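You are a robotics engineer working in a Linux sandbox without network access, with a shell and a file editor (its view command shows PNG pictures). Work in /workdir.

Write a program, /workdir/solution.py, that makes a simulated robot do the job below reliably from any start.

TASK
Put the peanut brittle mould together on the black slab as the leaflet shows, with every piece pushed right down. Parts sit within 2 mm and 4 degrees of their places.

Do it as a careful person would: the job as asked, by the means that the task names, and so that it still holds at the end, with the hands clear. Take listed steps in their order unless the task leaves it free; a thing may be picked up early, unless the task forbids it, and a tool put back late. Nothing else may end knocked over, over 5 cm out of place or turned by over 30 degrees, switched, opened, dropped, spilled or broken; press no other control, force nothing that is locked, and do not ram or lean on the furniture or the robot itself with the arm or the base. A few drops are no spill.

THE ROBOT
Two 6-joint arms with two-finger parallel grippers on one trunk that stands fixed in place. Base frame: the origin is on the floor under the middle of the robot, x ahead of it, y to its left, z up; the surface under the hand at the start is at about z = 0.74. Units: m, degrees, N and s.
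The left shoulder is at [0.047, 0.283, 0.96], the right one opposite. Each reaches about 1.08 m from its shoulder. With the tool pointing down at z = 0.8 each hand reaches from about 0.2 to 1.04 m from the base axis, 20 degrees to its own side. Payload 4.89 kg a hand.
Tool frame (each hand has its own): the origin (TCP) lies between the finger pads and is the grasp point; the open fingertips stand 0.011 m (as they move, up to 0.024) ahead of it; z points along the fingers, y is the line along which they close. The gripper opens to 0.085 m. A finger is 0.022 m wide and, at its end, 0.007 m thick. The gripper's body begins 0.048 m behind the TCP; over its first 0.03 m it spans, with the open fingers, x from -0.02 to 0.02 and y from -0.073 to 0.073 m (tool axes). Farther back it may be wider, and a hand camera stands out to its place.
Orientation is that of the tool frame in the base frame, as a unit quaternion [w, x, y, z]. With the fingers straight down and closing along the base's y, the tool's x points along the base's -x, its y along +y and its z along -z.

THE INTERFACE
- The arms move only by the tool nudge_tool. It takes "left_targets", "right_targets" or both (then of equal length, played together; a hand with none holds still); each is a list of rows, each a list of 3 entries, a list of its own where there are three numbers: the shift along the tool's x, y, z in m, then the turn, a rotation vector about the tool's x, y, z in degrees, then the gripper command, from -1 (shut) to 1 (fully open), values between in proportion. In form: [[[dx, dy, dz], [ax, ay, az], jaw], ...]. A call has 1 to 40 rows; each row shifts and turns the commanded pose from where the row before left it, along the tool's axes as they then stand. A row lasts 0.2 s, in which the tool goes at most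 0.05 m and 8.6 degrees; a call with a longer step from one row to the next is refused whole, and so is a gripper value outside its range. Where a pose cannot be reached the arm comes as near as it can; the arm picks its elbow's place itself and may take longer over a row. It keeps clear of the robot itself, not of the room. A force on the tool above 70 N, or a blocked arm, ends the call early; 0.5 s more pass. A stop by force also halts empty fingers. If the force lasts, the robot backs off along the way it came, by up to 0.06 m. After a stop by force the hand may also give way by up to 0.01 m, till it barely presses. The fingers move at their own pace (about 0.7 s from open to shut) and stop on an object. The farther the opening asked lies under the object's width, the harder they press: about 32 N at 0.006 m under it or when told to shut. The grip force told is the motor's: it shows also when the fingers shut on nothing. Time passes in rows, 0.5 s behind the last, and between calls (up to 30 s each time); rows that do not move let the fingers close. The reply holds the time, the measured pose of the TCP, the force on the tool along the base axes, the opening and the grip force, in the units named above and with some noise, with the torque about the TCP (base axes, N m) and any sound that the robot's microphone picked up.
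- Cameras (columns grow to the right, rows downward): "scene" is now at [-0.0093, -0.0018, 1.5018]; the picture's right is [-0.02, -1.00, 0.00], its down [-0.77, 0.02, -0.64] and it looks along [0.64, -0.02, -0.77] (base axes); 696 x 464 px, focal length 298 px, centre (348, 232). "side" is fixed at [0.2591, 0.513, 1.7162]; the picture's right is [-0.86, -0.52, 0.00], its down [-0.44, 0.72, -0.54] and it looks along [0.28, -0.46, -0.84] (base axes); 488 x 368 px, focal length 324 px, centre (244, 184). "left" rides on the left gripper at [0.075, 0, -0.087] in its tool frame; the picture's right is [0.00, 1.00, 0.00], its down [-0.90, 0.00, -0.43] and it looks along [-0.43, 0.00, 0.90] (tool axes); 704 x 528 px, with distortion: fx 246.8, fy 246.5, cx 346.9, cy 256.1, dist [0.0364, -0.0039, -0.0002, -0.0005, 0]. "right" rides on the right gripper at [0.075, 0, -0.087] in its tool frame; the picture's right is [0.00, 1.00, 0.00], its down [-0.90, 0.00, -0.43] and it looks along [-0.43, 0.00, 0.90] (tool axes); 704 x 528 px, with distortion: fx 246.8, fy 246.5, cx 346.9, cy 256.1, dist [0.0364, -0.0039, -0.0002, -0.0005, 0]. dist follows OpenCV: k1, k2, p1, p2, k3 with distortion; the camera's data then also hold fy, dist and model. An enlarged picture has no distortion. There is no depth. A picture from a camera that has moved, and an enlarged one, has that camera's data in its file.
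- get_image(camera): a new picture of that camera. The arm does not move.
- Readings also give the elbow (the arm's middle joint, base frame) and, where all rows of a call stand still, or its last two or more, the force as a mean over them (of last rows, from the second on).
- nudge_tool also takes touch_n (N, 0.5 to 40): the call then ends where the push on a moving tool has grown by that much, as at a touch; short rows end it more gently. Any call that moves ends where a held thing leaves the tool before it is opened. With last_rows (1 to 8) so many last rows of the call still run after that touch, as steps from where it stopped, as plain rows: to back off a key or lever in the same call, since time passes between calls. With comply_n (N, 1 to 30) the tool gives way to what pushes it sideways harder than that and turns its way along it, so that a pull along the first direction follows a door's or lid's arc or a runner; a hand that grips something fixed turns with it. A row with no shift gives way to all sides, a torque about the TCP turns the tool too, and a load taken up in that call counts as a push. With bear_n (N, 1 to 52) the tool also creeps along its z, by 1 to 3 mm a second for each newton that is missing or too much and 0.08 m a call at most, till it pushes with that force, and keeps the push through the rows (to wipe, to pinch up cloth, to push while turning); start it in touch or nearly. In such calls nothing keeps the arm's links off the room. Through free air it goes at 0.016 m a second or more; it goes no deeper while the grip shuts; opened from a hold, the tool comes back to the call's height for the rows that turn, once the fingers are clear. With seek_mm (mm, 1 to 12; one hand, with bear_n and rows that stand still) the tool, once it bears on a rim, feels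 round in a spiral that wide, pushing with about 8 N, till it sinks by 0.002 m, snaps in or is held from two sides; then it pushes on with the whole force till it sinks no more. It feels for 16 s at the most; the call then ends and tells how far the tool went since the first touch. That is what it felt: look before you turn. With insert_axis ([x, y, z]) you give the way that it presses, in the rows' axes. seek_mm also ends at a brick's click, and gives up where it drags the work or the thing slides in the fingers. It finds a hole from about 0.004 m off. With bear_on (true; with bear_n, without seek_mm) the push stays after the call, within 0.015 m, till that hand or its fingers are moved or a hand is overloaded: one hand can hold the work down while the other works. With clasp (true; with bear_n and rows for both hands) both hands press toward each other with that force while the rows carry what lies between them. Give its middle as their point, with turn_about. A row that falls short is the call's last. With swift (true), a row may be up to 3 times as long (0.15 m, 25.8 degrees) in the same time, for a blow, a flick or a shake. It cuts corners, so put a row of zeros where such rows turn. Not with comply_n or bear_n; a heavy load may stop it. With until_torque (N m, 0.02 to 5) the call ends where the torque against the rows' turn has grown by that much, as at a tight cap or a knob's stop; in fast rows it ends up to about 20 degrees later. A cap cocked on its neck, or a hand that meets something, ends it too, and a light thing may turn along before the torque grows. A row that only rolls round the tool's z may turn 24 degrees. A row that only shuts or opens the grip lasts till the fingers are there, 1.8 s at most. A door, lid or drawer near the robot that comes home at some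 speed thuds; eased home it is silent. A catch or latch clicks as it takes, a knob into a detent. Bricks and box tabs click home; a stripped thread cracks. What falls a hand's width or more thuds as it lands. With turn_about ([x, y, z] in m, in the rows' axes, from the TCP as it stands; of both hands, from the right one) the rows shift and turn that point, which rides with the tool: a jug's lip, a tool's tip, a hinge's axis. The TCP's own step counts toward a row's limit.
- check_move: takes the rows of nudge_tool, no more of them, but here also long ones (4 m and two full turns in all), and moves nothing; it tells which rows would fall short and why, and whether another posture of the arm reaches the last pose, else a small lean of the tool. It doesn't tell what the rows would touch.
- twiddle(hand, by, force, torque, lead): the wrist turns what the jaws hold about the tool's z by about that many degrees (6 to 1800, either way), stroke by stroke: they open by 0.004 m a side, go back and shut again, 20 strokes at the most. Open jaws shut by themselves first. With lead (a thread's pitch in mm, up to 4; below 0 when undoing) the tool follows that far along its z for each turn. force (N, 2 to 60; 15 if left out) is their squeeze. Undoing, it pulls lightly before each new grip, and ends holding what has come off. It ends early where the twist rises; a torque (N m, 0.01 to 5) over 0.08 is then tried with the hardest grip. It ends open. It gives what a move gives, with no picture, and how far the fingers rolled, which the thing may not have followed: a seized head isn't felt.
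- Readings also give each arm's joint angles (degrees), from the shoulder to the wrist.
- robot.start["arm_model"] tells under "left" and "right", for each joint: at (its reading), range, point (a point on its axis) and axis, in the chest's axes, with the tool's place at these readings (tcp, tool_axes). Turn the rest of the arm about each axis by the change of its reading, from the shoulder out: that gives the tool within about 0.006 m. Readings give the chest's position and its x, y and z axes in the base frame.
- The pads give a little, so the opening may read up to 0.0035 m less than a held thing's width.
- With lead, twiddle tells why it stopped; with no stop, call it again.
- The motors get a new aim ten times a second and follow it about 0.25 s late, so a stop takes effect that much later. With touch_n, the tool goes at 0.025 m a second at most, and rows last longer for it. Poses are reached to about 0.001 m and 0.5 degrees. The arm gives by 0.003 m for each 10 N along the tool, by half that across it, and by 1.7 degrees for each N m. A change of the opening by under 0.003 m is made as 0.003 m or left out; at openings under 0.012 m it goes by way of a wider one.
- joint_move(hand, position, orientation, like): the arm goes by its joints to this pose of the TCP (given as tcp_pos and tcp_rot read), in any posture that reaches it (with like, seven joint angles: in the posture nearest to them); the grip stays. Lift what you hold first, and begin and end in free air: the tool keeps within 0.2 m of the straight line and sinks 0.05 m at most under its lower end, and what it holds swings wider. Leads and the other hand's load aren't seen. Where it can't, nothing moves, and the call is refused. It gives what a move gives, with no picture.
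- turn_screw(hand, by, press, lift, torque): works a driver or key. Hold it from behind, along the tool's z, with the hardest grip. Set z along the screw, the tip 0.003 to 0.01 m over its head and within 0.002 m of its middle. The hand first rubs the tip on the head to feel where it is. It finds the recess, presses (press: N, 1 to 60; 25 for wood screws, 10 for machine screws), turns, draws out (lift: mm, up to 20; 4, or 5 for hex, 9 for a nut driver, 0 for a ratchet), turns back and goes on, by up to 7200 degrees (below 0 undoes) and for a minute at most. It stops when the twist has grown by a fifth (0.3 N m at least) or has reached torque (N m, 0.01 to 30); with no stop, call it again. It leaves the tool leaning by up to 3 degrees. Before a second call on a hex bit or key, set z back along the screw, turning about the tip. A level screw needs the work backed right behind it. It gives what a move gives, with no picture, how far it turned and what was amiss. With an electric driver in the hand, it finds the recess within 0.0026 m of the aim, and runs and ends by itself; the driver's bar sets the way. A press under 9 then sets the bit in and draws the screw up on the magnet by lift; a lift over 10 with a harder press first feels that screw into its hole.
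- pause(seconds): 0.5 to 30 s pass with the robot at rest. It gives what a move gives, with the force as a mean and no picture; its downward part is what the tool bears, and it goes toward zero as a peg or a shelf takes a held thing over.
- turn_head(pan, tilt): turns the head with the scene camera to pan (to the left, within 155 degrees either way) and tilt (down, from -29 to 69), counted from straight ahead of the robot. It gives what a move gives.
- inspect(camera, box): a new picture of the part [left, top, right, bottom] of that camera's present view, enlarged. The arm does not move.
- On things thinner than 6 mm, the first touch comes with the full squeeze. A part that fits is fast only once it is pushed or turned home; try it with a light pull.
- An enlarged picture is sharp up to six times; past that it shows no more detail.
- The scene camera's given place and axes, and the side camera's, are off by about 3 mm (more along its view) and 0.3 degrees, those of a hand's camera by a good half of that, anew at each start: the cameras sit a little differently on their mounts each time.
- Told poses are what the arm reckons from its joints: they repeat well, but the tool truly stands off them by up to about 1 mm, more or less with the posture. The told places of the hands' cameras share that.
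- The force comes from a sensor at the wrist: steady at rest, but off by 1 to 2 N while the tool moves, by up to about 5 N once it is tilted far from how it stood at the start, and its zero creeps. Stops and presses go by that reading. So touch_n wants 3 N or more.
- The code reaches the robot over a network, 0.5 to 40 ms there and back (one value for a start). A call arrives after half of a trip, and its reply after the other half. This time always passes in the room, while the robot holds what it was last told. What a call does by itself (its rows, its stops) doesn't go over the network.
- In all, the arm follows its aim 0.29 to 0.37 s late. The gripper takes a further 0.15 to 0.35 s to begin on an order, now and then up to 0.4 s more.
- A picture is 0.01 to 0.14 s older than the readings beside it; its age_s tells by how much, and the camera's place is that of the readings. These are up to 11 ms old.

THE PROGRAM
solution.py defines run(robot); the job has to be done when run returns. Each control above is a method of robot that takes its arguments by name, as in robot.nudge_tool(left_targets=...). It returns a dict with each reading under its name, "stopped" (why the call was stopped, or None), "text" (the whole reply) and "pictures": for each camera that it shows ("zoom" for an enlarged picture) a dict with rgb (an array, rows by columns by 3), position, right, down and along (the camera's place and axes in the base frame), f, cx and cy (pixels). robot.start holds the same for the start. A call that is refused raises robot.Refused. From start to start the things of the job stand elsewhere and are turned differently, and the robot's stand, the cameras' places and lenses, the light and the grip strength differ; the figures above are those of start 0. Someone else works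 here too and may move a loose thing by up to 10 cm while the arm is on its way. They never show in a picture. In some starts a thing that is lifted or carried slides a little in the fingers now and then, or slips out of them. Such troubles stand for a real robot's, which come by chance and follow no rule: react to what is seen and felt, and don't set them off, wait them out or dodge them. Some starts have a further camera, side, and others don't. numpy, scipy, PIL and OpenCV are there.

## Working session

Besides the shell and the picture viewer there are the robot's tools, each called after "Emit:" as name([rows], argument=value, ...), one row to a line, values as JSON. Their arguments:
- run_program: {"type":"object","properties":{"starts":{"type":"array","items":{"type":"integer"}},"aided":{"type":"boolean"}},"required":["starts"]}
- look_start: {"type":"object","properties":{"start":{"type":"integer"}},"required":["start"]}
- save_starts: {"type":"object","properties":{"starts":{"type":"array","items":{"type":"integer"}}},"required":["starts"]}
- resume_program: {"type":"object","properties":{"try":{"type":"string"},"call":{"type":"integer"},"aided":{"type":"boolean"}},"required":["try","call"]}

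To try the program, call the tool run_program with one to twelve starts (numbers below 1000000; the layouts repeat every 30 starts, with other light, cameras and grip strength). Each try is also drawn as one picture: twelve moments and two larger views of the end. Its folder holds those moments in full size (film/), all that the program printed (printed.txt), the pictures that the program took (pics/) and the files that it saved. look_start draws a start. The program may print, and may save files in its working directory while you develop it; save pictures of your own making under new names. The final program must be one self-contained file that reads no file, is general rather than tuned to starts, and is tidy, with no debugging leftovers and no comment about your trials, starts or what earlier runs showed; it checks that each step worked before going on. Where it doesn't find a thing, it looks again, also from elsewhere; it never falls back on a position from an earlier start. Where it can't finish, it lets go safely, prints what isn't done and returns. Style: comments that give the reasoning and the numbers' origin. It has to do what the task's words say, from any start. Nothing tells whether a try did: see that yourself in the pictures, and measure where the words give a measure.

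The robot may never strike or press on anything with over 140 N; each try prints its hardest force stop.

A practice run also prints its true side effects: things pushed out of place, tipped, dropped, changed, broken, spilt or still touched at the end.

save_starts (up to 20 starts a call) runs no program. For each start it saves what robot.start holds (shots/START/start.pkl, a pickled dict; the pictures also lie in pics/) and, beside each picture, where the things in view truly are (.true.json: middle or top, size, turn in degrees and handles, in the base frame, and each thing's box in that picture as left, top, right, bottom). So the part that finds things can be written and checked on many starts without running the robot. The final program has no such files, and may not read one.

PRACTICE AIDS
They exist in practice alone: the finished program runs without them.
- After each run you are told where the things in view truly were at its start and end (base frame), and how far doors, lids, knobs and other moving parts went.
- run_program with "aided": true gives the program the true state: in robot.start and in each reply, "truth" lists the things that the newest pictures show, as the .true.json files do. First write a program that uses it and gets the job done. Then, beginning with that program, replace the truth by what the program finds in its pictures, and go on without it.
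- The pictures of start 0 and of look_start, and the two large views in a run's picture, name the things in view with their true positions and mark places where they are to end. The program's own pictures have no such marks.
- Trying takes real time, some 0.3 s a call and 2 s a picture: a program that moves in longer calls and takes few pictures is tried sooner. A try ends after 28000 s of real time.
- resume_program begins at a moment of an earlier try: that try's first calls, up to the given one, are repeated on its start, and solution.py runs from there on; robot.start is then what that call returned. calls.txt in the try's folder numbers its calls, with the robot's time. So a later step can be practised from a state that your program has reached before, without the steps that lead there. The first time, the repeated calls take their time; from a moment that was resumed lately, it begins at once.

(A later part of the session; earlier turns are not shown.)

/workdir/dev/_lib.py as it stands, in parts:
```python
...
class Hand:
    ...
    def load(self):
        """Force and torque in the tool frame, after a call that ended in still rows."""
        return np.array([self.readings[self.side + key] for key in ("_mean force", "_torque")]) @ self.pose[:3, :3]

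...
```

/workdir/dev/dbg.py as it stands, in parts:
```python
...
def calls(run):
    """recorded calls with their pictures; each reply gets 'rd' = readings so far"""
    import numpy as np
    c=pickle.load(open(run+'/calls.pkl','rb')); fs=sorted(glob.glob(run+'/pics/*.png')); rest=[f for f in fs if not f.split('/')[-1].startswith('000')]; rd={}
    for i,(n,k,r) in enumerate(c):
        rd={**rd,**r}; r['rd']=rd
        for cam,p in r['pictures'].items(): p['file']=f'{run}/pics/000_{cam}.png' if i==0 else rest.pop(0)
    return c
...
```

```bash
cd /workdir; cat dev/src/c_vision.py; cat dev/hook.py; cat dev/sum.sh dev/en.sh; cat dev/t19.py dev/t16.py
```

```text
# --------------------------------------------------------------------------------------- vision

def camera_pose(picture):
    left, _, right = np.linalg.svd(np.column_stack([picture[k] for k in ("right", "down", "along")]))
    return pose(picture["position"], left @ right)


class View:
    """A picture without distortion, with its camera's pose and its edge pixels."""

    def __init__(self, picture, correction=np.eye(4), hidden_by=(), cast=1.0):
        self.T = camera_pose(picture) @ correction
        self.f, self.middle = picture["f"], np.array([picture["cx"], picture["cy"]]) - 0.5
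        rgb = (np.asarray(picture["rgb"]) / cast).astype(np.float32)
        self.size = np.array(rgb.shape[1::-1])
        self.rgb = cv2.GaussianBlur(rgb, (0, 0), 1.0)
        self.free = np.zeros(rgb.shape[:2], np.uint8)
        self.free[3:-3, 3:-3] = 1
        for T, half in hidden_by:
            uv, depth = self.project(apply(T, CORNERS * (half + MM)))
            if (depth > 0.01).sum() > 2:
                cv2.fillConvexPoly(self.free, cv2.convexHull(uv[depth > 0.01].round().astype(np.int32)), 0)
        self.find_edge_pixels()

    @property
    def eye(self):
        return self.T[:3, 3]

    def project(self, points):
        local = (points - self.eye) @ self.T[:3, :3]
        return self.middle + self.f * local[..., :2] / np.maximum(local[..., 2:], 1e-3), local[..., 2]

    def rays(self, uv):
        return unit(np.concatenate([(uv - self.middle) / self.f, np.ones_like(uv[..., :1])], -1)) @ self.T[:3, :3].T

    def at(self, image, uv):
        column, row = np.moveaxis(np.clip(np.rint(uv), 0, self.size - 1).astype(np.intp), -1, 0)
        return image[row, column]

    def find_edge_pixels(self):
        # Logarithms make an edge's strength independent of the light; hue counts more than
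        # brightness since wood on wood differs mostly in hue and shadows mostly in brightness.
        r, g, b = cv2.split(np.log(self.rgb + 20))
        self.tint = cv2.GaussianBlur(np.dstack([r - g, g - b]), (0, 0), 0.7)
        channels = (r + g + b) / 3, 1.2 * self.tint[..., 0], 0.7 * self.tint[..., 1]
        gx, gy = (np.array([cv2.Scharr(c, -1, i, 1 - i) / 32 for c in channels]) for i in (1, 0))
        xx, xy, yy = (gx * gx).sum(0), (gx * gy).sum(0), (gy * gy).sum(0)
        angle = np.arctan2(2 * xy, xx - yy) / 2
        slope = np.sqrt((xx + yy + np.hypot(xx - yy, 2 * xy)) / 2)
        nx, ny = np.cos(angle), np.sin(angle)
        v, u = np.indices(slope.shape, np.float32)
        ahead, behind = (cv2.remap(slope, u + s * nx, v + s * ny, cv2.INTER_LINEAR) for s in (1, -1))
        floor = max(2.5 * np.median(slope), 0.008)  # most pixels hold nothing but grain
        ridge = (slope > floor) & (slope >= ahead) & (slope > behind) & (self.free > 0)
        ridge[0, 0] = True
        offset = (ahead - behind)[ridge] / (2 * (2 * slope - ahead - behind)[ridge] + 1e-9)
        self.edge_normal = np.column_stack([nx[ridge], ny[ridge]])
        self.edge_at = np.column_stack([u[ridge], v[ridge]]) + self.edge_normal * offset[:, None]
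        self.edge_strength = slope[ridge] ** 2 / (slope[ridge] ** 2 + 0.032 ** 2)  # wood grain: 0.015
        _, labels = cv2.distanceTransformWithLabels((~ridge).astype(np.uint8), cv2.DIST_L2, 5,
                                                    labelType=cv2.DIST_LABEL_PIXEL)
        self.nearest_edge = labels - 1

    def locate(self, points, directions):
        """Pixel, picture normal and pixels per metre of edge points."""
        uv, depth = self.project(points)
        run = self.project(points + directions * MM)[0] - uv
        return uv, unit(run[..., ::-1] * (1, -1) + 1e-9), self.f / np.maximum(depth, 1e-3)

    def edge_near(self, uv, normal):
        """The nearest edge pixel: its offset along the normal, and how well it suits that edge."""
        index = self.at(self.nearest_edge, uv)
        to = self.edge_at[index] - uv
        offset = (to * normal).sum(-1)
        aside = (to * to).sum(-1) - offset ** 2
        agreement = (self.edge_normal[index] * normal).sum(-1) ** 2
        return offset, self.edge_strength[index] * agreement ** 6 * (aside < 2.5)

    def response(self, uv, normal, slack):
        """From 0 to 1: whether the picture has an edge here, within `slack` pixels."""
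        offset, suits = self.edge_near(uv, normal)
        return suits * np.exp(-0.5 * (offset / slack) ** 2)

    def overhead(self, z, centre, half, cell):
        """The level plane at z seen from above: colours, where they are valid, and the places."""
        axes = [np.arange(c - h, c + h, cell) for c, h in zip(centre, half)]
        places = np.stack(np.broadcast_arrays(axes[0][None], axes[1][:, None], z), -1)
        uv = self.project(places)[0].astype(np.float32)
        return cv2.remap(self.rgb, uv, None, cv2.INTER_LINEAR), self.at(self.free, uv) > 0, places


def hidden(points, eye, bodies):
    """Which points have a body between them and the eye."""
    result = np.zeros(len(points), bool)
    for body in (body for body in bodies if body.shape.boxes):
        start, ends = apply(inverse(body.T), eye), apply(inverse(body.T), points)
        centres, halves = (np.array(v) for v in zip(*[(T[:3, 3], half) for T, half in body.shape.boxes]))
        low, high = centres - halves, centres + halves
        # Shrunk a little, so that a body doesn't hide the edges that it merely touches.
        inset = 0.2 * MM + body.shape.rounding
        low[:, 1:] += inset
        high[:, 1:] -= inset
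        low[:, 0] += inset
        high[:, 0] -= inset

        def crosses(low, high, ends):
            a, b = ((side[:, None] - start) / (ends - start + 1e-12) for side in (low, high))
            enter, leave = np.minimum(a, b).max(-1), np.maximum(a, b).min(-1)
            return ((enter < leave) & (enter < 1) & (leave > 0)).any(0)

        near = np.flatnonzero(crosses(low.min(0)[None], high.max(0)[None], ends))
        result[near] |= crosses(low, high, ends[near])
    return result


def visible_edges(body, view, others=(), anywhere=False):
    """The body's edge points that the view should show, in its own frame, and their directions."""
    point, direction, a, b = np.moveaxis(body.shape.edges, 1, 0)
    sight = unit(apply(inverse(body.T), view.eye) - point)
    facing_a, facing_b = (sight * a).sum(1) > 0, (sight * b).sum(1) > 0
    keep = (facing_a | facing_b) & (np.abs((sight * direction).sum(1)) < 0.9)
    if body.shape.rounding:  # a rounded edge is sharp only in outline, where the ray grazes it
        keep &= facing_a != facing_b
        out = unit(np.cross(sight, direction))
        out *= np.sign((out * (a + b)).sum(1))[:, None]
        point = point + body.shape.rounding * (out - a - b)
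    world = apply(body.T, point)
    keep &= anywhere | (view.at(view.free, view.project(world)[0]) > 0)
    keep[keep] = ~hidden(world[keep], view.eye, [body, *(o for o in others if o is not body)])
    return point[keep], direction[keep]


# How far things may be off in a fit: mm along, then degrees about, their own axes.
FIXED = (0.001,) * 6
ON_TABLE = (10, 10, 0.01, 0.001, 0.001, 3)
GUESSED = (3, 2, 2, 6, 1.5, 1.5)
SURVEYED = (3, 2, 2, 0.5, 1, 1.5)
SEATED = (0.7, 0.7, 0.01, 0.01, 0.01, 0.3)  # heights are felt far better than they are seen
UNMOVED = (0.1, 0.1, 0.001, 0.001, 0.001, 0.05)
ARM_ERROR = (1, 1, 1, 0.12, 0.12, 0.12)


def fit(bodies, views, others=(), reach=3 * MM, cameras=()):
    """Move bodies (and cameras) till their edges lie on the pictures' edges.

    bodies are (body, sigma) pairs and cameras (view, sigma) pairs, with sigmas as above.
    Each model point is drawn to all edge pixels within reach, ever more to the nearest.
    Returns the correction found for each camera.
    """
    movers, sigmas = zip(*bodies, *cameras)
    sigma = np.concatenate([np.r_[np.array(s[:3]) * MM, np.radians(s[3:])] for s in sigmas])
    first = [thing.T for thing in movers]
    state = np.zeros(len(sigma))
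    scene = [*others, *(body for body, _ in bodies if body not in others)]
    widths = np.geomspace(reach / 2, 0.1 * MM, 7)
    for stage, width in enumerate(widths):
        if stage % 3 == 0:
            seen = [(i, view, *visible_edges(body, view, scene))
                    for i, (body, _) in enumerate(bodies) for view in views]
        terms = []
        for i, view, point, direction in seen:
            if not len(point):
                continue
            T = bodies[i][0].T
            world = apply(T, point)
            uv, normal, scale = view.locate(world, direction @ T[:3, :3].T)
            blur = np.hypot(width * scale, 0.6)
            steps = 1.5 * np.arange(-int(blur.max() * 1.7) - 1, int(blur.max() * 1.7) + 2)
            offset, suits = view.edge_near(uv[:, None] + steps[:, None] * normal[:, None], normal[:, None])
            # How the pixel moves along the normal as the point moves: `pull`, in the base frame.
            pull = np.column_stack([normal, -((uv - view.middle) * normal).sum(1) / view.f])
            pull = scale[:, None] * pull @ view.T[:3, :3].T
            J = np.zeros((len(point), len(sigma)))
            blocks = [(i, T, 1)] + [(k, view.T, -1) for k, thing in enumerate(movers) if thing is view]
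            for k, frame, sign in blocks:
                J[:, 6 * k:6 * k + 3] = sign * pull @ frame[:3, :3]
                J[:, 6 * k + 3:6 * k + 6] = sign * np.cross(world - frame[:3, 3], pull) @ frame[:3, :3]
            terms.append((J, offset + steps, suits * (np.abs(offset) <= 0.75), blur, 0.4 * MM * scale + 0.4))
        step = np.zeros(len(sigma))
        for _ in range(5):
            H, g = np.diag(sigma ** -2.0), -state / sigma ** 2
            for J, offset, suits, blur, noise in terms:
                share = suits * np.exp(-0.5 * ((offset - (J @ step)[:, None]) / blur[:, None]) ** 2)
                share /= (share.sum(1, keepdims=True) + 0.15) * noise[:, None] ** 2
                H += J.T @ (J * share.sum(1)[:, None])
                g += J.T @ (share * offset).sum(1)
            step = np.linalg.solve(H, g)
        state += step
        changes = [pose(s[:3], turn(np.degrees(s[3:]))) for s in state.reshape(-1, 6)]
        for thing, T, change in zip(movers, first, changes):
            thing.T = T @ change
    return changes[len(bodies):]


def edge_responses(body, views, others=()):
    """How well each visible edge point is met, and whether its edge runs across the body."""
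    responses, across = [np.zeros(0)], [np.zeros(0, bool)]
    for view in views:
        point, direction = visible_edges(body, view, others)
        uv, normal, scale = view.locate(apply(body.T, point), direction @ body.T[:3, :3].T)
        responses.append(view.response(uv, normal, np.hypot(0.35 * MM * scale, 0.7)))
        across.append(np.abs(direction[:, 0]) < 0.9)
    return np.concatenate(responses), np.concatenate(across)


def support(body, views, others=()):
    """The mean edge response along the body and across it."""
    response, across = edge_responses(body, views, others)
    return tuple(response[part].sum() / (part.sum() + 3) for part in (~across, across))


def blackness(rgb, valid):
    """Much darker than the table, which fills most of the picture, and not brown."""
    r, g, _ = np.moveaxis(np.log((rgb + 5) / np.median(rgb[valid] + 5, axis=0)), -1, 0)
    return np.clip((-g - 0.25) / 0.25, 0, 1) * np.clip((0.3 - (r - g)) / 0.1, 0, 1)


def yellowness(rgb, valid):
    """Pale wood has far less blue than green, unlike table, slab and paper."""
    tint = np.log((rgb[..., 1] + 5) / (rgb[..., 2] + 5))
    return np.clip((tint - np.median(tint[valid]) - 0.08) / 0.15, 0, 1)


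def find_plate(view, shape, likeness, centre, half):
    """Find the slab or a board as the rectangle that is alike inside and unlike around it."""
    cell = 4 * MM
    rgb, valid, places = view.overhead(TABLE_Z + 2 * shape.half[2], centre, half, cell)
    image = np.where(valid, likeness(rgb, valid), 0.3).astype(np.float32)
    grid = np.moveaxis(np.mgrid[-52:53, -52:53][::-1] * cell, 0, -1)
    best = (0, None)
    for yaw in range(-180, 0, 3):
        outside = (np.abs(grid @ turn(Z * yaw)[:2, :2]) - shape.half[:2]).max(-1)
        inner, rim, ring = outside < 0, (outside < 0) & (outside > -0.02), (outside > 0) & (outside < 0.02)
        kernel = (inner / inner.sum() + rim / rim.sum()) / 2 - ring / ring.sum()
        score = cv2.filter2D(image, -1, kernel.astype(np.float32), borderType=cv2.BORDER_CONSTANT)
        if score.max() > best[0]:
            spot = places[np.unravel_index(score.argmax(), score.shape)]
            best = (score.max(), Body(shape, pose(spot - shape.half[2] * Z, turn(Z * yaw))))
    return best[1] if best[0] > 0.4 else None


def free_table(view, start, axis, length, half_width):
    """The x or y at which the green table top ends, going from `start` along that base axis."""
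    cell, window = 2 * MM, 40
    way = np.eye(2)[axis]
    rgb, valid, places = view.overhead(TABLE_Z, start[:2] + way * length / 2,
                                       way * length / 2 + way[::-1] * half_width, cell)
    green, valid, places = (np.moveaxis(a, 1 - axis, 0) for a in (np.log(rgb + 5) @ (-0.7, 1, -0.3), valid, places))
    rows = np.flatnonzero(valid.sum(1) > 10)
    profile = np.array([np.median(green[row, valid[row]]) for row in rows])
    # The long windows pass over a piece that lies across the way, the short ones place the step.
    drops = [np.median(profile[max(i - window, 0):i]) - np.median(profile[i:i + window])
             + profile[i - 5:i].mean() - profile[i:i + 5].mean() for i in range(8, len(rows) - 15)]
    return places[rows[8 + np.argmax(drops)], 0, axis] if drops and max(drops) > 0.05 else None




# ---- development hook: records every reply, logs to a file
import pickle as _pk, time as _tm, builtins as _bi, traceback as _tb
_run=run
def log(*a,end='\n'):
    with open('log.txt','a') as f: _bi.print('[%d]'%NCALL,*a,file=f,end=end)
def show(b):
    R=b.T[:3,:3]
    return '%-13s %s yaw %7.2f pitch %5.2f roll %6.2f'%(b.shape.name,(b.centre*1000).round(1),heading(R[:,0]),np.degrees(np.arcsin(R[2,0])),np.degrees(np.arctan2(R[2,1],R[2,2])))
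_K=[]
def state(job):
    d=lambda b:(b.shape.name,b.T.copy())
    return dict(slab=d(job.slab),boards=[d(b) for b in job.boards.values()],leaflet=job.leaflet,loose=[d(b) for b in job.loose],seated={SEATS.index(k):d(b) for k,b in job.seated.items()},room=job.room,
        hands={h.side:dict(correction=h.correction,y_limit=h.y_limit,opening=h.opening,held=h.held and d(h.held),grip=h.grip,pose=h.pose) for h in job.hands})
def keep(tag,views,job):
    _K.append(dict(tag=tag,call=NCALL,views=[(v._n,v.T.copy(),v._hid,v._cast) for v in views],state=state(job)))
_vi=View.__init__
def _vinit(s,picture,correction=np.eye(4),hidden_by=(),cast=1.0):
    _vi(s,picture,correction,hidden_by,cast); s._n=NCALL; s._hid=list(hidden_by); s._cast=cast
View.__init__=_vinit
class _Rec:
    def __init__(s,r): s._r=r; s.start=r.start; s.Refused=r.Refused; s.calls=[('start',{},s._strip(r.start))]; s.t=0
    def _strip(s,d):
        d=dict(d); d['pictures']={k:{a:b for a,b in v.items() if a!='rgb'} for k,v in d.get('pictures',{}).items()}; return d
    def __getattr__(s,n):
        def f(**k):
            snapshot(); r=getattr(s._r,n)(**k); s.calls.append((n,k,s._strip(r))); s.t=r.get('time_s',s.t)
            global NCALL; NCALL=len(s.calls)-1
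            if r.get('stopped') and 'as much as was asked' not in r['stopped']: log('      STOP t',s.t,r['stopped'][:110])
            return r
        return f
NCALL=0
def run(robot):
    rec=_Rec(robot); t=_tm.time(); c=_tm.process_time()
    try: _run(rec)
    except Exception: log(_tb.format_exc()); raise
    finally:
        _pk.dump(rec.calls,open('calls.pkl','wb')); _pk.dump(_K,open('keep.pkl','wb')); _pk.dump(_SNAP,open('snap.pkl','wb')); log('real',round(_tm.time()-t),'cpu',round(_tm.process_time()-c),'sim',rec.t)

# ---- snapshots of the job, one before each call, for resuming
import io as _io
_NAMED=lambda:{**{('shape',s.name):s for s in (RAIL,WALL,LONG,SHORT,SLAB,RAIL_BOARD,DIVIDER_BOARD)},**{('seat',i):s for i,s in enumerate(SEATS)}}
_JOB=[];_SNAP={}
_wi=Workplace.__init__
def _winit(s,robot): _wi(s,robot); _JOB[:]=[s]
Workplace.__init__=_winit
def snapshot():
    if not _JOB: return
    j=_JOB[0]; ids={id(v):k for k,v in _NAMED().items()}
    class P(_pk.Pickler):
        def persistent_id(s,o):
            if id(o) in ids: return ids[id(o)]
            if o is j.robot: return ('robot',)
            if isinstance(o,type) and o.__name__ in('Body','Hand','Chain','Job','Workplace'): return ('class',o.__name__)
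            if isinstance(o,np.ndarray) and o.ndim==3 and o.dtype==np.uint8: return ('rgb',o.shape)
    f=_io.BytesIO(); P(f).dump(j); _SNAP[NCALL]=f.getvalue()
def restore(data,robot):
    named=_NAMED()
    class U(_pk.Unpickler):
        def persistent_load(s,k): return robot if k[0]=='robot' else globals()[k[1]] if k[0]=='class' else np.zeros(k[1],np.uint8) if k[0]=='rgb' else named[k]
    j=U(_io.BytesIO(data)).load(); _JOB[:]=[j]; return j

# ---- truth after each look at the mould (aided runs)
_cm=Workplace.check_mould
def _check(s,views):
    out=_cm(s,views); T=s.robot.calls[-1][2].get('truth')
    slab=[t for t in T or [] if t['name']=='stone slab']
    if slab:
        F=inverse(pose(slab[0]['centre'],s.slab.T[:3,:3])); txt=[]
        for t in T:
            p=apply(F,t['centre'])
            if t['name'].split()[-1] in('rail','wall','divider') and abs(p[0])<.17 and abs(p[1])<.12:
                seat=min((k for k in SEATS if k.shape.name in t['name']),key=lambda k:np.linalg.norm(k.T[:2,3]-p[:2]))
                d=(p[:2]-seat.T[:2,3])/MM
                txt.append((SEATS.index(seat),'%s%d(%.0f %.0f %.0f t%s)'%(seat.shape.name[0],SEATS.index(seat),*d,t['centre'][2]*1000-772,t['tilt'])))
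        log('   TRUE',slab[0]['centre'][:2],*[x for _,x in sorted(txt)])
    return out
Workplace.check_mould=_check

# ---- true height of the held piece and of the neighbours that are off (aided runs)
def true_held(job,hand):
    T=job.robot.calls[-1][2].get('truth')
    if not T or not hand.held: return ''
    F=inverse(job.slab.T); t=min((t for t in T if t['name'].endswith(hand.held.shape.name)),key=lambda t:np.linalg.norm(np.array(t['centre'])-hand.pose[:3,3]),default=None)
    if t is None: return ''
    z=lambda t:[round(z*1000)-758 for z in t['foot_top_z']]
    return 'true %s %s'%(z(t),''.join('%s%d:%d '%(o['name'][0],o['tilt']%180,z(o)[1]) for o in T if o is not t and o['name'].split()[-1] in('rail','wall') and np.abs(apply(F,o['centre'])[:2]).max()<.12 and (z(o)[1]>29 or (o['name'][0]=='g' and 1<o['tilt']%180<179))))
#!/bin/bash
# sum.sh NNN : troubles and the last truth of each start of a run
cd /workdir; for d in runs/$1*; do echo "== $d $(grep -h real $d/log.txt | cut -d' ' -f2-) enters: $(awk '/landed/{if(n)printf "%d ",n;n=0}/ enter /{n++}END{print n}' $d/log.txt)"; grep -E "TROUB|Trace|Error" $d/log.txt | cut -c1-130 | head -${2:-12}; grep TRUE $d/log.txt | tail -1 | cut -d' ' -f5-; done
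#!/bin/bash
# en.sh RUN CALL ERR [COUNT]
cd /workdir; python3 dev/embed.py $1 $2; echo "ERR=$3; COUNT=${4:-1}" >> dev/x_state.py; python3 dev/build.py x_state.py x_err.py x_one.py >/dev/null
"""t19.py RUN CALL.. : repeat stored surveys; every piece found with its distance to the truth (aided runs)"""
from dbg import *; L=lib(); from _lib import *
L.log=lambda *a,**k:None
run='/workdir/runs/'+sys.argv[1]; C=pickle.load(open(run+'/calls.pkl','rb')); ims=[]
for tag,make,st,n in kept(L,run):
    if tag=='survey' and (str(n) in sys.argv[2:] or len(sys.argv)==2):
        vs=make(); known=[body(L,d) for d in [st['slab'],*st['boards'],*st['seated'].values()]]
        T=[t for i in range(n-5,n+1) for t in C[i][2].get('truth',[])]
        t0=time.time(); found=find_pieces(vs,[RAIL,WALL,LONG,SHORT],known); print(n,'%.1fs'%(time.time()-t0))
        for b in found:
            e=min([np.linalg.norm(b.centre-t['centre'])*1000 for t in T if t['name'].endswith(b.shape.name)] or [-1])
            print('  %5.1f'%b.merit,show(L,b),'err %.1f'%e)
        ims+=[overlay(L,v,found,others=known+found) for v in vs[:2]]
save(ims[:4],2)
"""restore a job snapshot offline: from t16 import *; job=get(run,call)"""
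from dbg import *
import subprocess,importlib
src=''.join(open(f).read() for f in sorted(glob.glob('/workdir/dev/src/*.py')))+open('/workdir/dev/hook.py').read()
open('/workdir/dev/_full.py','w').write(src)
import _full as L
from _full import *
L.log=lambda *a,**k:print(*a,**k)
def get(run,call):
    return restore(pickle.load(open(f'/workdir/runs/{run}/snap.pkl','rb'))[call],None)
```

```bash
cd /workdir; cp -r dev/src dev/src_bak_ctx9; dev/sum.sh 041 14; cat dev/t10.py dev/tr.py dev/embed.py dev/x_go.py; ls runs/041_start7 runs/041_start7/film
```

```text
== runs/041_start10 real 3953 cpu 90 sim 1814.0 enters: 1 1 2 2 1 1 1 1 1
[340] TROUBLE a short divider slipped out of the fingers
[386] TROUBLE a short divider slipped out of the fingers
[405] TROUBLE the short divider or its seat does not show as it should
[414] TROUBLE the slab is not to be seen
[423] TROUBLE the slab is not to be seen
[730] TROUBLE no rail can be seen
[777] TROUBLE no rail can be seen
TRUE [0.597, 0.093] r0(-1 1 0 t0) r1(-0 1 0 t2) e2(0 1 0 t1) e3(-1 0 0 t1) l4(-1 1 0 t0) l5(-1 1 0 t0) s6(-1 1 0 t1) s6(6 13 31 t66) s7(-1 1 0 t1) s8(-1 1 0 t1)
== runs/041_start12 real 1341 cpu 50 sim 887.1 enters: 1 1 1 1 1
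[27] TROUBLE the rail is not where it was
[153] TROUBLE the end wall does not go in
[243] TROUBLE a long divider slipped out of the fingers
[308] TROUBLE the long divider is not right down
[327] TROUBLE the left arm did not get there: None
[332] TROUBLE the right arm did not get there: stopped in row 5 (left hand): the force on the tool passed its limit at 86 N (the r
[369] TROUBLE the long divider or its seat does not show as it should
[371] TROUBLE a long divider slipped out of the fingers
[391] TROUBLE the long divider or its seat does not show as it should
TRUE [0.639, 0.132] r0(-0 1 0 t0) r1(0 1 0 t0) e2(0 1 2 t1) e3(-1 1 0 t1) l4(-1 3 7 t5)
== runs/041_start13 real 2583 cpu 33 sim 1197.6 enters: 1 1 1 1 1 1 2 1 1 4 1
TRUE [0.581, 0.024] r0(-0 0 0 t0) r1(-1 -0 0 t0) e2(0 -0 0 t0) e3(-1 -0 0 t2) l4(0 0 0 t1) l5(-0 -0 0 t1) s6(-0 0 0 t0) s7(-0 1 0 t0) s8(-0 1 0 t1) s9(0 1 0 t0) s10(0 -0 0 t0)
== runs/041_start14 real 207 cpu 27 sim 142.4 enters: 1
[52] TROUBLE the rail is not where it was
[68] TROUBLE the left arm cannot reach [0.663 0.572 0.834]
[68] TROUBLE the left arm cannot reach [0.663 0.572 0.834]
[68] TROUBLE the left arm cannot reach [0.663 0.572 0.834]
[68] TROUBLE the left arm cannot reach [0.663 0.572 0.834]
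[68] TROUBLE the left arm cannot reach [0.663 0.572 0.834]
[68] TROUBLE the left arm cannot reach [0.663 0.572 0.834]
TRUE [0.645, 0.082] r0(1 -0 0 t0)
== runs/041_start15 real 2156 cpu 42 sim 1189.4 enters: 1 1 2 1 1 1 1 1 2 1 1
[82] TROUBLE a end wall slipped out of the fingers
[306] TROUBLE the fingers did not get the short divider
TRUE [0.574, -0.018] r0(0 0 0 t0) r1(0 1 0 t0) e2(0 0 0 t0) e3(-0 1 0 t1) l4(0 1 0 t0) l5(1 1 0 t1) s6(-0 1 0 t0) s7(-0 1 0 t0) s8(-0 1 0 t1) s9(-0 1 0 t0) s10(-0 1 0 t0)
== runs/041_start16 real 2125 cpu 38 sim 1142.5 enters: 1 1 1 1 1 1 1 1 1 1 1
[81] TROUBLE a end wall slipped out of the fingers
TRUE [0.652, 0.139] r0(0 0 0 t0) r1(-1 -0 0 t0) e2(0 -0 0 t1) e3(-1 0 0 t0) l4(-1 0 0 t1) l5(-1 0 0 t0) s6(-0 -0 4 t3) s7(-0 -0 3 t2) s8(0 -0 0 t1) s9(-1 0 0 t1) s10(-1 0 0 t0)
== runs/041_start17 real 2622 cpu 32 sim 1236.0 enters: 1 1 1 1 1 1 1 1 1 1 1
TRUE [0.553, 0.137] r0(-0 0 0 t0) r1(-1 -0 0 t0) e2(0 0 0 t0) e3(-1 -0 0 t2) l4(-1 -0 0 t0) l5(-0 -0 0 t0) s6(-1 1 0 t0) s7(-1 0 0 t0) s8(-1 -0 0 t1) s9(-1 0 0 t1) s10(-1 -0 0 t1)
== runs/041_start18 real 2807 cpu 36 sim 1316.1 enters: 1 1 1 1 1 1 1 1 1 1 1
TRUE [0.627, 0.126] r0(-0 1 0 t0) r1(-1 1 0 t0) e2(1 -0 0 t0) e3(-1 0 0 t0) l4(-0 0 0 t1) l5(-1 -0 0 t0) s6(-0 0 1 t0) s7(-0 0 1 t0) s8(0 1 0 t0) s9(-1 1 0 t1) s10(-0 1 0 t0)
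== runs/041_start19 real 2146 cpu 33 sim 1136.4 enters: 1 1 1 1 1 1 1 1 1 1 1
TRUE [0.648, 0.041] r0(-0 1 0 t0) r1(0 0 0 t0) e2(-0 0 0 t1) e3(-1 -0 0 t0) l4(-1 0 0 t1) l5(-0 1 0 t0) s6(-1 1 0 t0) s7(-0 1 0 t0) s8(-1 1 0 t0) s9(-1 0 0 t0) s10(-1 1 0 t0)
== runs/041_start7 real 1037 cpu 101 sim 919.6 enters: 1 1 1
[221] TROUBLE no end wall can be seen
[265] TROUBLE no end wall can be seen
[309] TROUBLE no end wall can be seen
[353] TROUBLE no end wall can be seen
[397] TROUBLE no end wall can be seen
[441] TROUBLE no end wall can be seen
[488] TROUBLE the left arm cannot reach [0.536 0.212 0.909]
TRUE [0.639, 0.133] r0(0 1 0 t0) r1(-0 -0 0 t1) e2(0 1 0 t0)
== runs/041_start8 real 1527 cpu 72 sim 1040.9 enters: 1 1 1 1 1 1 1 1 1 2
[304] TROUBLE a short divider slipped out of the fingers
[379] TROUBLE a short divider slipped out of the fingers
[418] TROUBLE no short divider can be got hold of
[427] TROUBLE no short divider can be got hold of
[434] TROUBLE no short divider can be got hold of
[441] TROUBLE no short divider can be got hold of
[448] TROUBLE no short divider can be got hold of
[455] TROUBLE no short divider can be got hold of
[462] TROUBLE no short divider can be got hold of
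TRUE [0.598, 0.092] r0(-0 -0 0 t1) r1(0 -0 0 t0) e2(1 -1 0 t0) e3(-1 0 0 t2) l4(-0 -0 0 t0) l5(0 -0 0 t1) s6(0 -0 0 t0) s7(0 -0 0 t0) s8(-0 -0 0 t1) s9(-0 0 0 t1)
== runs/041_start9 real 1935 cpu 33 sim 1075.1 enters: 1 1 1 1 1 1 1 1 1 1 1
TRUE [0.603, 0.083] r0(-0 0 0 t0) r1(0 1 0 t0) e2(1 -0 0 t0) e3(-1 0 0 t0) l4(1 0 0 t0) l5(0 1 0 t1) s6(-0 -0 0 t0) s7(-0 1 0 t0) s8(-0 1 0 t1) s9(0 1 0 t1) s10(0 1 0 t1)
from dbg import *; L=lib(); from _lib import *
run,side,a,b=sys.argv[1:5]
c=pickle.load(open(f'/workdir/runs/{run}/calls.pkl','rb'))
for i in range(int(a),int(b)+1):
    n,k,r=c[i]
    if side+'_tcp_pos' not in r: print(i,n); continue
    w,x,y,z=r[side+'_tcp_rot']; R=Rotation.from_quat((x,y,z,w)).as_matrix()
    print(i,r['time_s'],len(k.get(side+'_targets',[])),k.get('touch_n'),(np.array(r[side+'_tcp_pos'])*1000).round(1),'F',(R.T@r[side+'_wrist_force']).round(1),'T',(R.T@r[side+'_torque']).round(2),r[side+'_finger_gap'],r[side+'_grasp_force'],(r['stopped'] or '')[:150],[l for l in r['text'].splitlines() if 'sound' in l or 'heard' in l])
"""tr.py RUN a b : truth of the mould per call (aided runs)"""
import pickle,sys,numpy as np
c=pickle.load(open('/workdir/runs/%s/calls.pkl'%sys.argv[1],'rb')); last=None
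slab=next(t for _,_,r in c for t in r.get('truth',[]) if t['name']=='stone slab'); s=np.array(slab['centre'])
for i in range(int(sys.argv[2]),min(int(sys.argv[3])+1,len(c))):
    n,k,r=c[i]; out=[]
    for t in r.get('truth',[]):
        d=np.array(t['centre'])-s
        if t['name'].split()[-1] in('rail','wall','divider') and abs(d[0])<.12 and abs(d[1])<.17:
            out.append('%s(%d,%d) t%d %d-%d|'%(t['name'][0],round(d[0]*1e3),round(d[1]*1e3),t['tilt'],*[round(z*1e3)-758 for z in t['foot_top_z']]))
    out=' '.join(sorted(out))
    if out!=last: print(i,n,r.get('time_s'),out)
    last=out
"""embed.py RUN CALL -> x_state.py with STATE (job snapshot) and START (readings so far)"""
import sys,pickle,base64,os,zlib
run='/workdir/runs/'+sys.argv[1]; n=int(sys.argv[2]); rd={}
for _,_,r in pickle.load(open(run+'/calls.pkl','rb'))[:n+1]: rd={**rd,**r,'pictures':{**r['pictures'],**rd.get('pictures',{})}}
st=pickle.load(open(run+'/snap.pkl','rb'))[n] if os.path.exists(run+'/snap.pkl') else b''
enc=lambda b:'zlib.decompress(base64.b64decode(%r))'%base64.b64encode(zlib.compress(b))
open('/workdir/dev/x_state.py','w').write('\nimport base64,zlib,pickle\nSTATE=%s\nSTART=pickle.loads(%s)\n'%(enc(st),enc(pickle.dumps(rd))))

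def run(robot):
    job=restore(STATE,robot); job.readings.update(robot.start)
    trouble=job.assemble(); job.withdraw(); print(trouble)
runs/041_start7:
calls.pkl
calls.txt
film
film.png
keep.pkl
log.txt
pics
printed.txt
snap.pkl
solution.py

runs/041_start7/film:
00_0s.png
01_38s.png
02_89s.png
03_118s.png
04_170s.png
05_218s.png
06_307s.png
07_381s.png
08_531s.png
09_658s.png
10_856s.png
11_920s.png
```

```bash
cd /workdir; cut -c1-190 runs/041_start7/log.txt | sed -n 1,30p; echo ...; grep -n "" runs/041_start7/log.txt | awk -F'[][]' '$2>125 && $2<225 || $2>440' | cut -c1-170; python3 - <<'E'
import pickle
c=pickle.load(open('/workdir/runs/041_start7/calls.pkl','rb'))
last=None
for i,(n,k,r) in enumerate(c):
    s=[(t['centre'],t['tilt'],t.get('turn')) for t in r.get('truth',[]) if 'wall' in t['name']]
    if s!=last and i%1==0 and s and (i<20 or 170<i<200): print(i,s)
    last=s
E
```

```text
[1] camera left [-1.   2.3  3.8] [0.82 0.87]
[2] camera right [-0.3 -0.1  4.4] [0.89 0.9 ]
[5] slab slab          [639. 139. 749.] yaw  -87.43 pitch -0.00 roll  -0.00 [0.8  0.41]
[7] room 0.187 0.592
[10] slab slab          [640.1 132.4 749. ] yaw  -87.51 pitch  0.00 roll  -0.00 [0.83 0.69]
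[16] board rail board    [ 616.5 -171.5  745. ] yaw -178.59 pitch -0.00 roll   0.00 [0.46 0.43]
[16] board divider board [ 632.  -181.3  745. ] yaw  -88.58 pitch -0.00 roll   0.00 [0.78 0.71]
[16]    found end wall      [ 630.6 -362.1  760.1] yaw   69.76 pitch  5.41 roll   0.46 8.5
[16]    found short divider [ 632.9 -217.4  762.8] yaw -178.55 pitch  0.23 roll   0.67 6.3
[16]    found short divider [ 629.9 -100.1  762.8] yaw    1.57 pitch -0.18 roll   0.99 6.2
[16]    found short divider [ 631.  -139.1  762.6] yaw    1.50 pitch -0.04 roll   0.55 6.1
[16]    found short divider [ 631.9 -178.6  762.2] yaw    1.57 pitch -0.34 roll  -1.51 5.3
[16]    found short divider [628.9 -61.  761.7] yaw    1.47 pitch -0.01 roll   0.39 3.9
[23]    found rail          [665.1 438.3 763.7] yaw    0.06 pitch -0.12 roll  -0.73 6.5
[23]    found rail          [665.1 490.3 763.8] yaw    0.10 pitch  0.03 roll -179.83 6.3
[23]    found long divider  [665.5 346.4 764. ] yaw    0.11 pitch  0.06 roll  -0.23 5.1
[23]    found long divider  [665.3 389.8 763.3] yaw   -0.03 pitch -0.18 roll  -1.63 4.3
[23] choose left rail          [665.1 438.3 763.7] yaw    0.06 pitch -0.12 roll  -0.73 cost 33.4 hold [ 0.  0. 19.] [ 0.  0. -1.] 0.036
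[25]    measure [25] rail          [665.5 438.1 763.6] yaw    0.07 pitch -0.29 roll  -0.80 moved [ 0.4 -0.1 -0.1] [0.63 0.47 0.95]
[27]    measure [27] rail          [665.9 438.  763.6] yaw    0.06 pitch -0.24 roll  -0.81 moved [ 0.3 -0.1 -0. ] [0.68 0.45 0.95]
[30]    shut 0.02 [ 0.0006 -0.0001  0.0188]
[33]    line up: arm [1.11 1.8  0.83] [0.1  0.   0.01] met 0.73
[33]       in hand [-0.35 -0.61  0.8 ] [ 0.   -0.18  0.18] [0.78 0.55]
[35]    landed [  7.6   0.1 -19.4] [-0.09  0.01 -0.11] true [20, 48] 
[39]    enter [ 0.3 -0.2  2.2] [-0.3  0.2  0.1] 0.4 true [18, 46] 
[40]    pushed to -0.3 [-6.3, 2.1, 9.1] true [0, 28] 
[45]    pressed 0 -0.4 -0.5
[48] mould [0.85 0.76] r(1.2 0.0|0.67)
[48]    TRUE [0.639, 0.133] r0(0 0 0 t0)
[48] choose left rail          [665.1 490.3 763.8] yaw    0.10 pitch  0.03 roll -179.83 cost 34.0 hold [  0.   0. -19.] [0. 0. 1.] 0.036
...
54:[128]    enter [-0.7 -0.1  2.7] [0.5 0.3 0.1] -1.1 true [25, 54] 
55:[129]    pushed to 0.8 [0.0, -2.2, 9.7] true [1, 29] g4:29 
56:[134]    pressed 2 1.4 0.1
57:[137]    pressed 2 0.3 -0.2
58:[142]    hold 0 right [145] sank 0.1 [  1.6  -1.  -44.7] 2
59:[148]    pressed 2 0.5 0.3
60:[152]    hold 1 right [155] sank 1.2 [  3.6  -1.1 -44. ] 2
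61:[158]    pressed 2 4.9 0.9
62:[162]    pressed 2 0.7 0.6
63:[166]    hold 0 right [169] sank 0.1 [  3.3  -1.  -45.2] 2
64:[172]    pressed 2 -0.1 -0.2
65:[177] mould [0.8  0.76] r(1.0 0.0|0.65) r(0.5 0.0|0.76) e(0.2 0.0|0.68)
66:[177]    TRUE [0.639, 0.133] r0(0 1 0 t0) r1(-0 -0 0 t1) e2(0 1 0 t0)
67:[221] TROUBLE no end wall can be seen
72:[441] TROUBLE no end wall can be seen
73:[460]    found end wall      [ 532.8 -298.7  768.1] yaw  -90.78 pitch -0.48 roll 178.54 3.3
74:[460] choose right end wall      [ 532.8 -298.7  768.1] yaw  -90.78 pitch -0.48 roll 178.54 cost 43.0 hold [  0.   0. -19.] [0. 0. 1.] 0.026
75:[462]    measure [462] end wall      [ 531.1 -297.7  758.6] yaw  -90.72 pitch  2.55 roll 178.57 moved [-0.9  1.5  9.6] [0.82 0.37 0.95]
76:[464]    measure [464] end wall      [ 530.8 -297.1  757.5] yaw  -90.72 pitch  2.90 roll 178.58 moved [-0.6  0.2  1.1] [0.74 0.39 0.95]
77:[467]    shut 0.01 [0.0004 0.0004 0.0186]
78:[468] hand over right [-0. -0. -1.] -0.0 yaws 0 0
79:[471]    measure [471] end wall      [512.6 136.1 835.3] yaw  178.71 pitch -2.45 roll 135.20 moved [-1.2 -0.7  4.1] [0.67 0.21 0.94]
80:[473]    measure [473] end wall      [513.3 136.3 835.2] yaw  178.85 pitch -2.47 roll 135.19 moved [-0.7  0.1  0.2] [0.61 0.23 0.94]
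81:[476]    shut 0.0279 [-0.0456 -0.0001  0.0177]
82:[479] hand over left [0. 1. 0.] 0.046 yaws -165 15
83:[482]    measure [482] end wall      [511.5 136.4 838.5] yaw   14.75 pitch  1.68 roll  45.11 moved [ 1.7  0.8 -2.2] [0.78 0.38 0.93]
84:[484]    measure [484] end wall      [511.7 136.5 838.6] yaw   14.90 pitch  1.59 roll  45.11 moved [0.3 0.  0. ] [0.76 0.32 0.92]
85:[487]    shut 0.01 [ 0.0004 -0.0002  0.0193]
86:[488] TROUBLE the left arm cannot reach [0.536 0.212 0.909]
87:[494] real 1037 cpu 101 sim 919.6
0 [([0.531, -0.297, 0.754], 0, None), ([0.629, -0.362, 0.76], 5, None)]
```

View /workdir/runs/041_start7/film/08_531s.png

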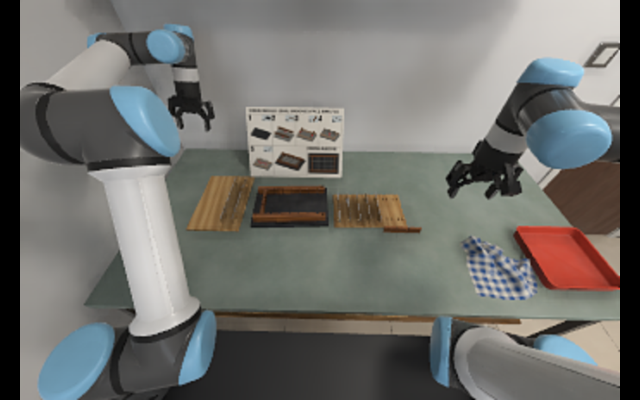

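```bash
cd /workdir/dev; cat dbg.py; python3 t19.py 041_start7 16 184
```

```text
import pickle,glob,json,time,sys
from PIL import Image
sys.path.insert(0,'/workdir/dev')
from util import load
def lib(*names):
    src=''.join(open(f).read() for f in sorted(glob.glob('/workdir/dev/src/*.py')) if not names or f.split('/')[-1][0] in names)
    open('/workdir/dev/_lib.py','w').write(src); import _lib; return _lib
def overlay(L,view,bodies,scale=1,others=None,mask=True):
    np,cv2=L.np,L.cv2
    im=view.rgb.clip(0,255).astype(np.uint8)
    im=cv2.resize(im,None,fx=scale,fy=scale,interpolation=cv2.INTER_CUBIC)
    if mask:
        cs,_=cv2.findContours(cv2.resize(view.free,None,fx=scale,fy=scale,interpolation=0),cv2.RETR_LIST,cv2.CHAIN_APPROX_SIMPLE); cv2.drawContours(im,cs,-1,(0,128,255),1)
    for b in bodies:
        p,d=L.visible_edges(b,view,bodies if others is None else others)
        uv,n,sc=view.locate(L.apply(b.T,p),d@b.T[:3,:3].T); r=view.response(uv,n,np.hypot(.35e-3*sc,.7))
        for q,k in zip((uv+.5)*scale-.5,r):
            x,y=int(round(q[0])),int(round(q[1])); im[max(y-(scale>1),0):y+1,max(x-(scale>1),0):x+1]=(0,255,0) if k>.35 else (255,0,255)
    return im
def save(ims,cols,path='/workdir/pics/m0.png'):
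    import numpy as np
    h=max(i.shape[0] for i in ims); w=max(i.shape[1] for i in ims); W=np.zeros((h*((len(ims)+cols-1)//cols),w*cols,3),np.uint8)
    for k,i in enumerate(ims): W[k//cols*h:k//cols*h+i.shape[0],k%cols*w:k%cols*w+i.shape[1]]=i
    Image.fromarray(W).save(path)
def calls(run):
    """recorded calls with their pictures; each reply gets 'rd' = readings so far"""
    import numpy as np
    c=pickle.load(open(run+'/calls.pkl','rb')); fs=sorted(glob.glob(run+'/pics/*.png')); rest=[f for f in fs if not f.split('/')[-1].startswith('000')]; rd={}
    for i,(n,k,r) in enumerate(c):
        rd={**rd,**r}; r['rd']=rd
        for cam,p in r['pictures'].items(): p['file']=f'{run}/pics/000_{cam}.png' if i==0 else rest.pop(0)
    return c
def pic(p):
    import numpy as np
    return {**p,'rgb':np.array(Image.open(p['file']).convert('RGB'))}
def show(L,b):
    R=b.T[:3,:3]; np=L.np
    return '%-13s %s yaw %7.2f pitch %5.2f roll %6.2f'%(b.shape.name,(b.centre*1000).round(1),L.heading(R[:,0]),np.degrees(np.arcsin(R[2,0])),np.degrees(np.arctan2(R[2,1],R[2,2])))
def kept(L,run):
    """[(tag, views, state)] as the program had them"""
    c=calls(run); out=[]
    for k in pickle.load(open(run+'/keep.pkl','rb')):
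        def make(more=(),k=k):
            vs=[]
            for n,T,hid,*cast in k["views"]:
                p=pic(next(iter(c[n][2]['pictures'].values())))
                vs.append(L.View(p,L.inverse(L.camera_pose(p))@T,hid+list(more),*cast))
            return vs
        out.append((k['tag'],make,k['state'],k['call']))
    return out
def body(L,d): return L.Body({s.name:s for s in (L.RAIL,L.WALL,L.LONG,L.SHORT,L.SLAB,L.RAIL_BOARD,L.DIVIDER_BOARD)}[d[0]],d[1].copy())
def truth(s):
    out={}
    for f in sorted(glob.glob(f'/workdir/shots/{s%30}/pics/*.true.json')):
        for t in json.load(open(f))['things']: out[(t['name'],tuple(t['centre']))]=t
    return list(out.values())
16 12.8s
    8.6 end wall      [ 630.6 -362.1  760.1] yaw   69.76 pitch  5.42 roll   0.48 err 1.6
    8.4 end wall      [ 532.  -297.5  753.2] yaw  -90.90 pitch -0.13 roll   0.10 err 1.4
    4.4 short divider [ 632.9 -217.4  762.6] yaw    1.45 pitch -0.27 roll  -0.71 err 1.7
    4.4 short divider [ 629.9 -100.1  762.8] yaw    1.57 pitch -0.18 roll   0.95 err 1.5
    4.2 short divider [ 631.  -139.1  762.5] yaw    1.50 pitch -0.06 roll   0.45 err 1.8
    4.2 short divider [ 631.9 -178.8  762.2] yaw    1.48 pitch -0.03 roll  -2.20 err 2.1
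    3.9 short divider [628.9 -61.  762.5] yaw    1.45 pitch  0.08 roll   1.06 err 1.8
184 14.6s
    6.6 short divider [630.3 -99.6 762.6] yaw -178.56 pitch -0.11 roll  -2.30 err 2.0
    6.1 short divider [ 631.3 -139.1  763. ] yaw -178.54 pitch -0.30 roll  -0.49 err 1.6
    5.8 short divider [ 631.9 -178.1  763.2] yaw    1.41 pitch  0.06 roll   0.59 err 1.2
    5.4 short divider [ 633.1 -217.2  763.2] yaw -178.55 pitch -0.09 roll   0.08 err 1.4
    5.2 short divider [629.1 -61.1 762.7] yaw    1.52 pitch -0.16 roll   0.81 err 1.7
```

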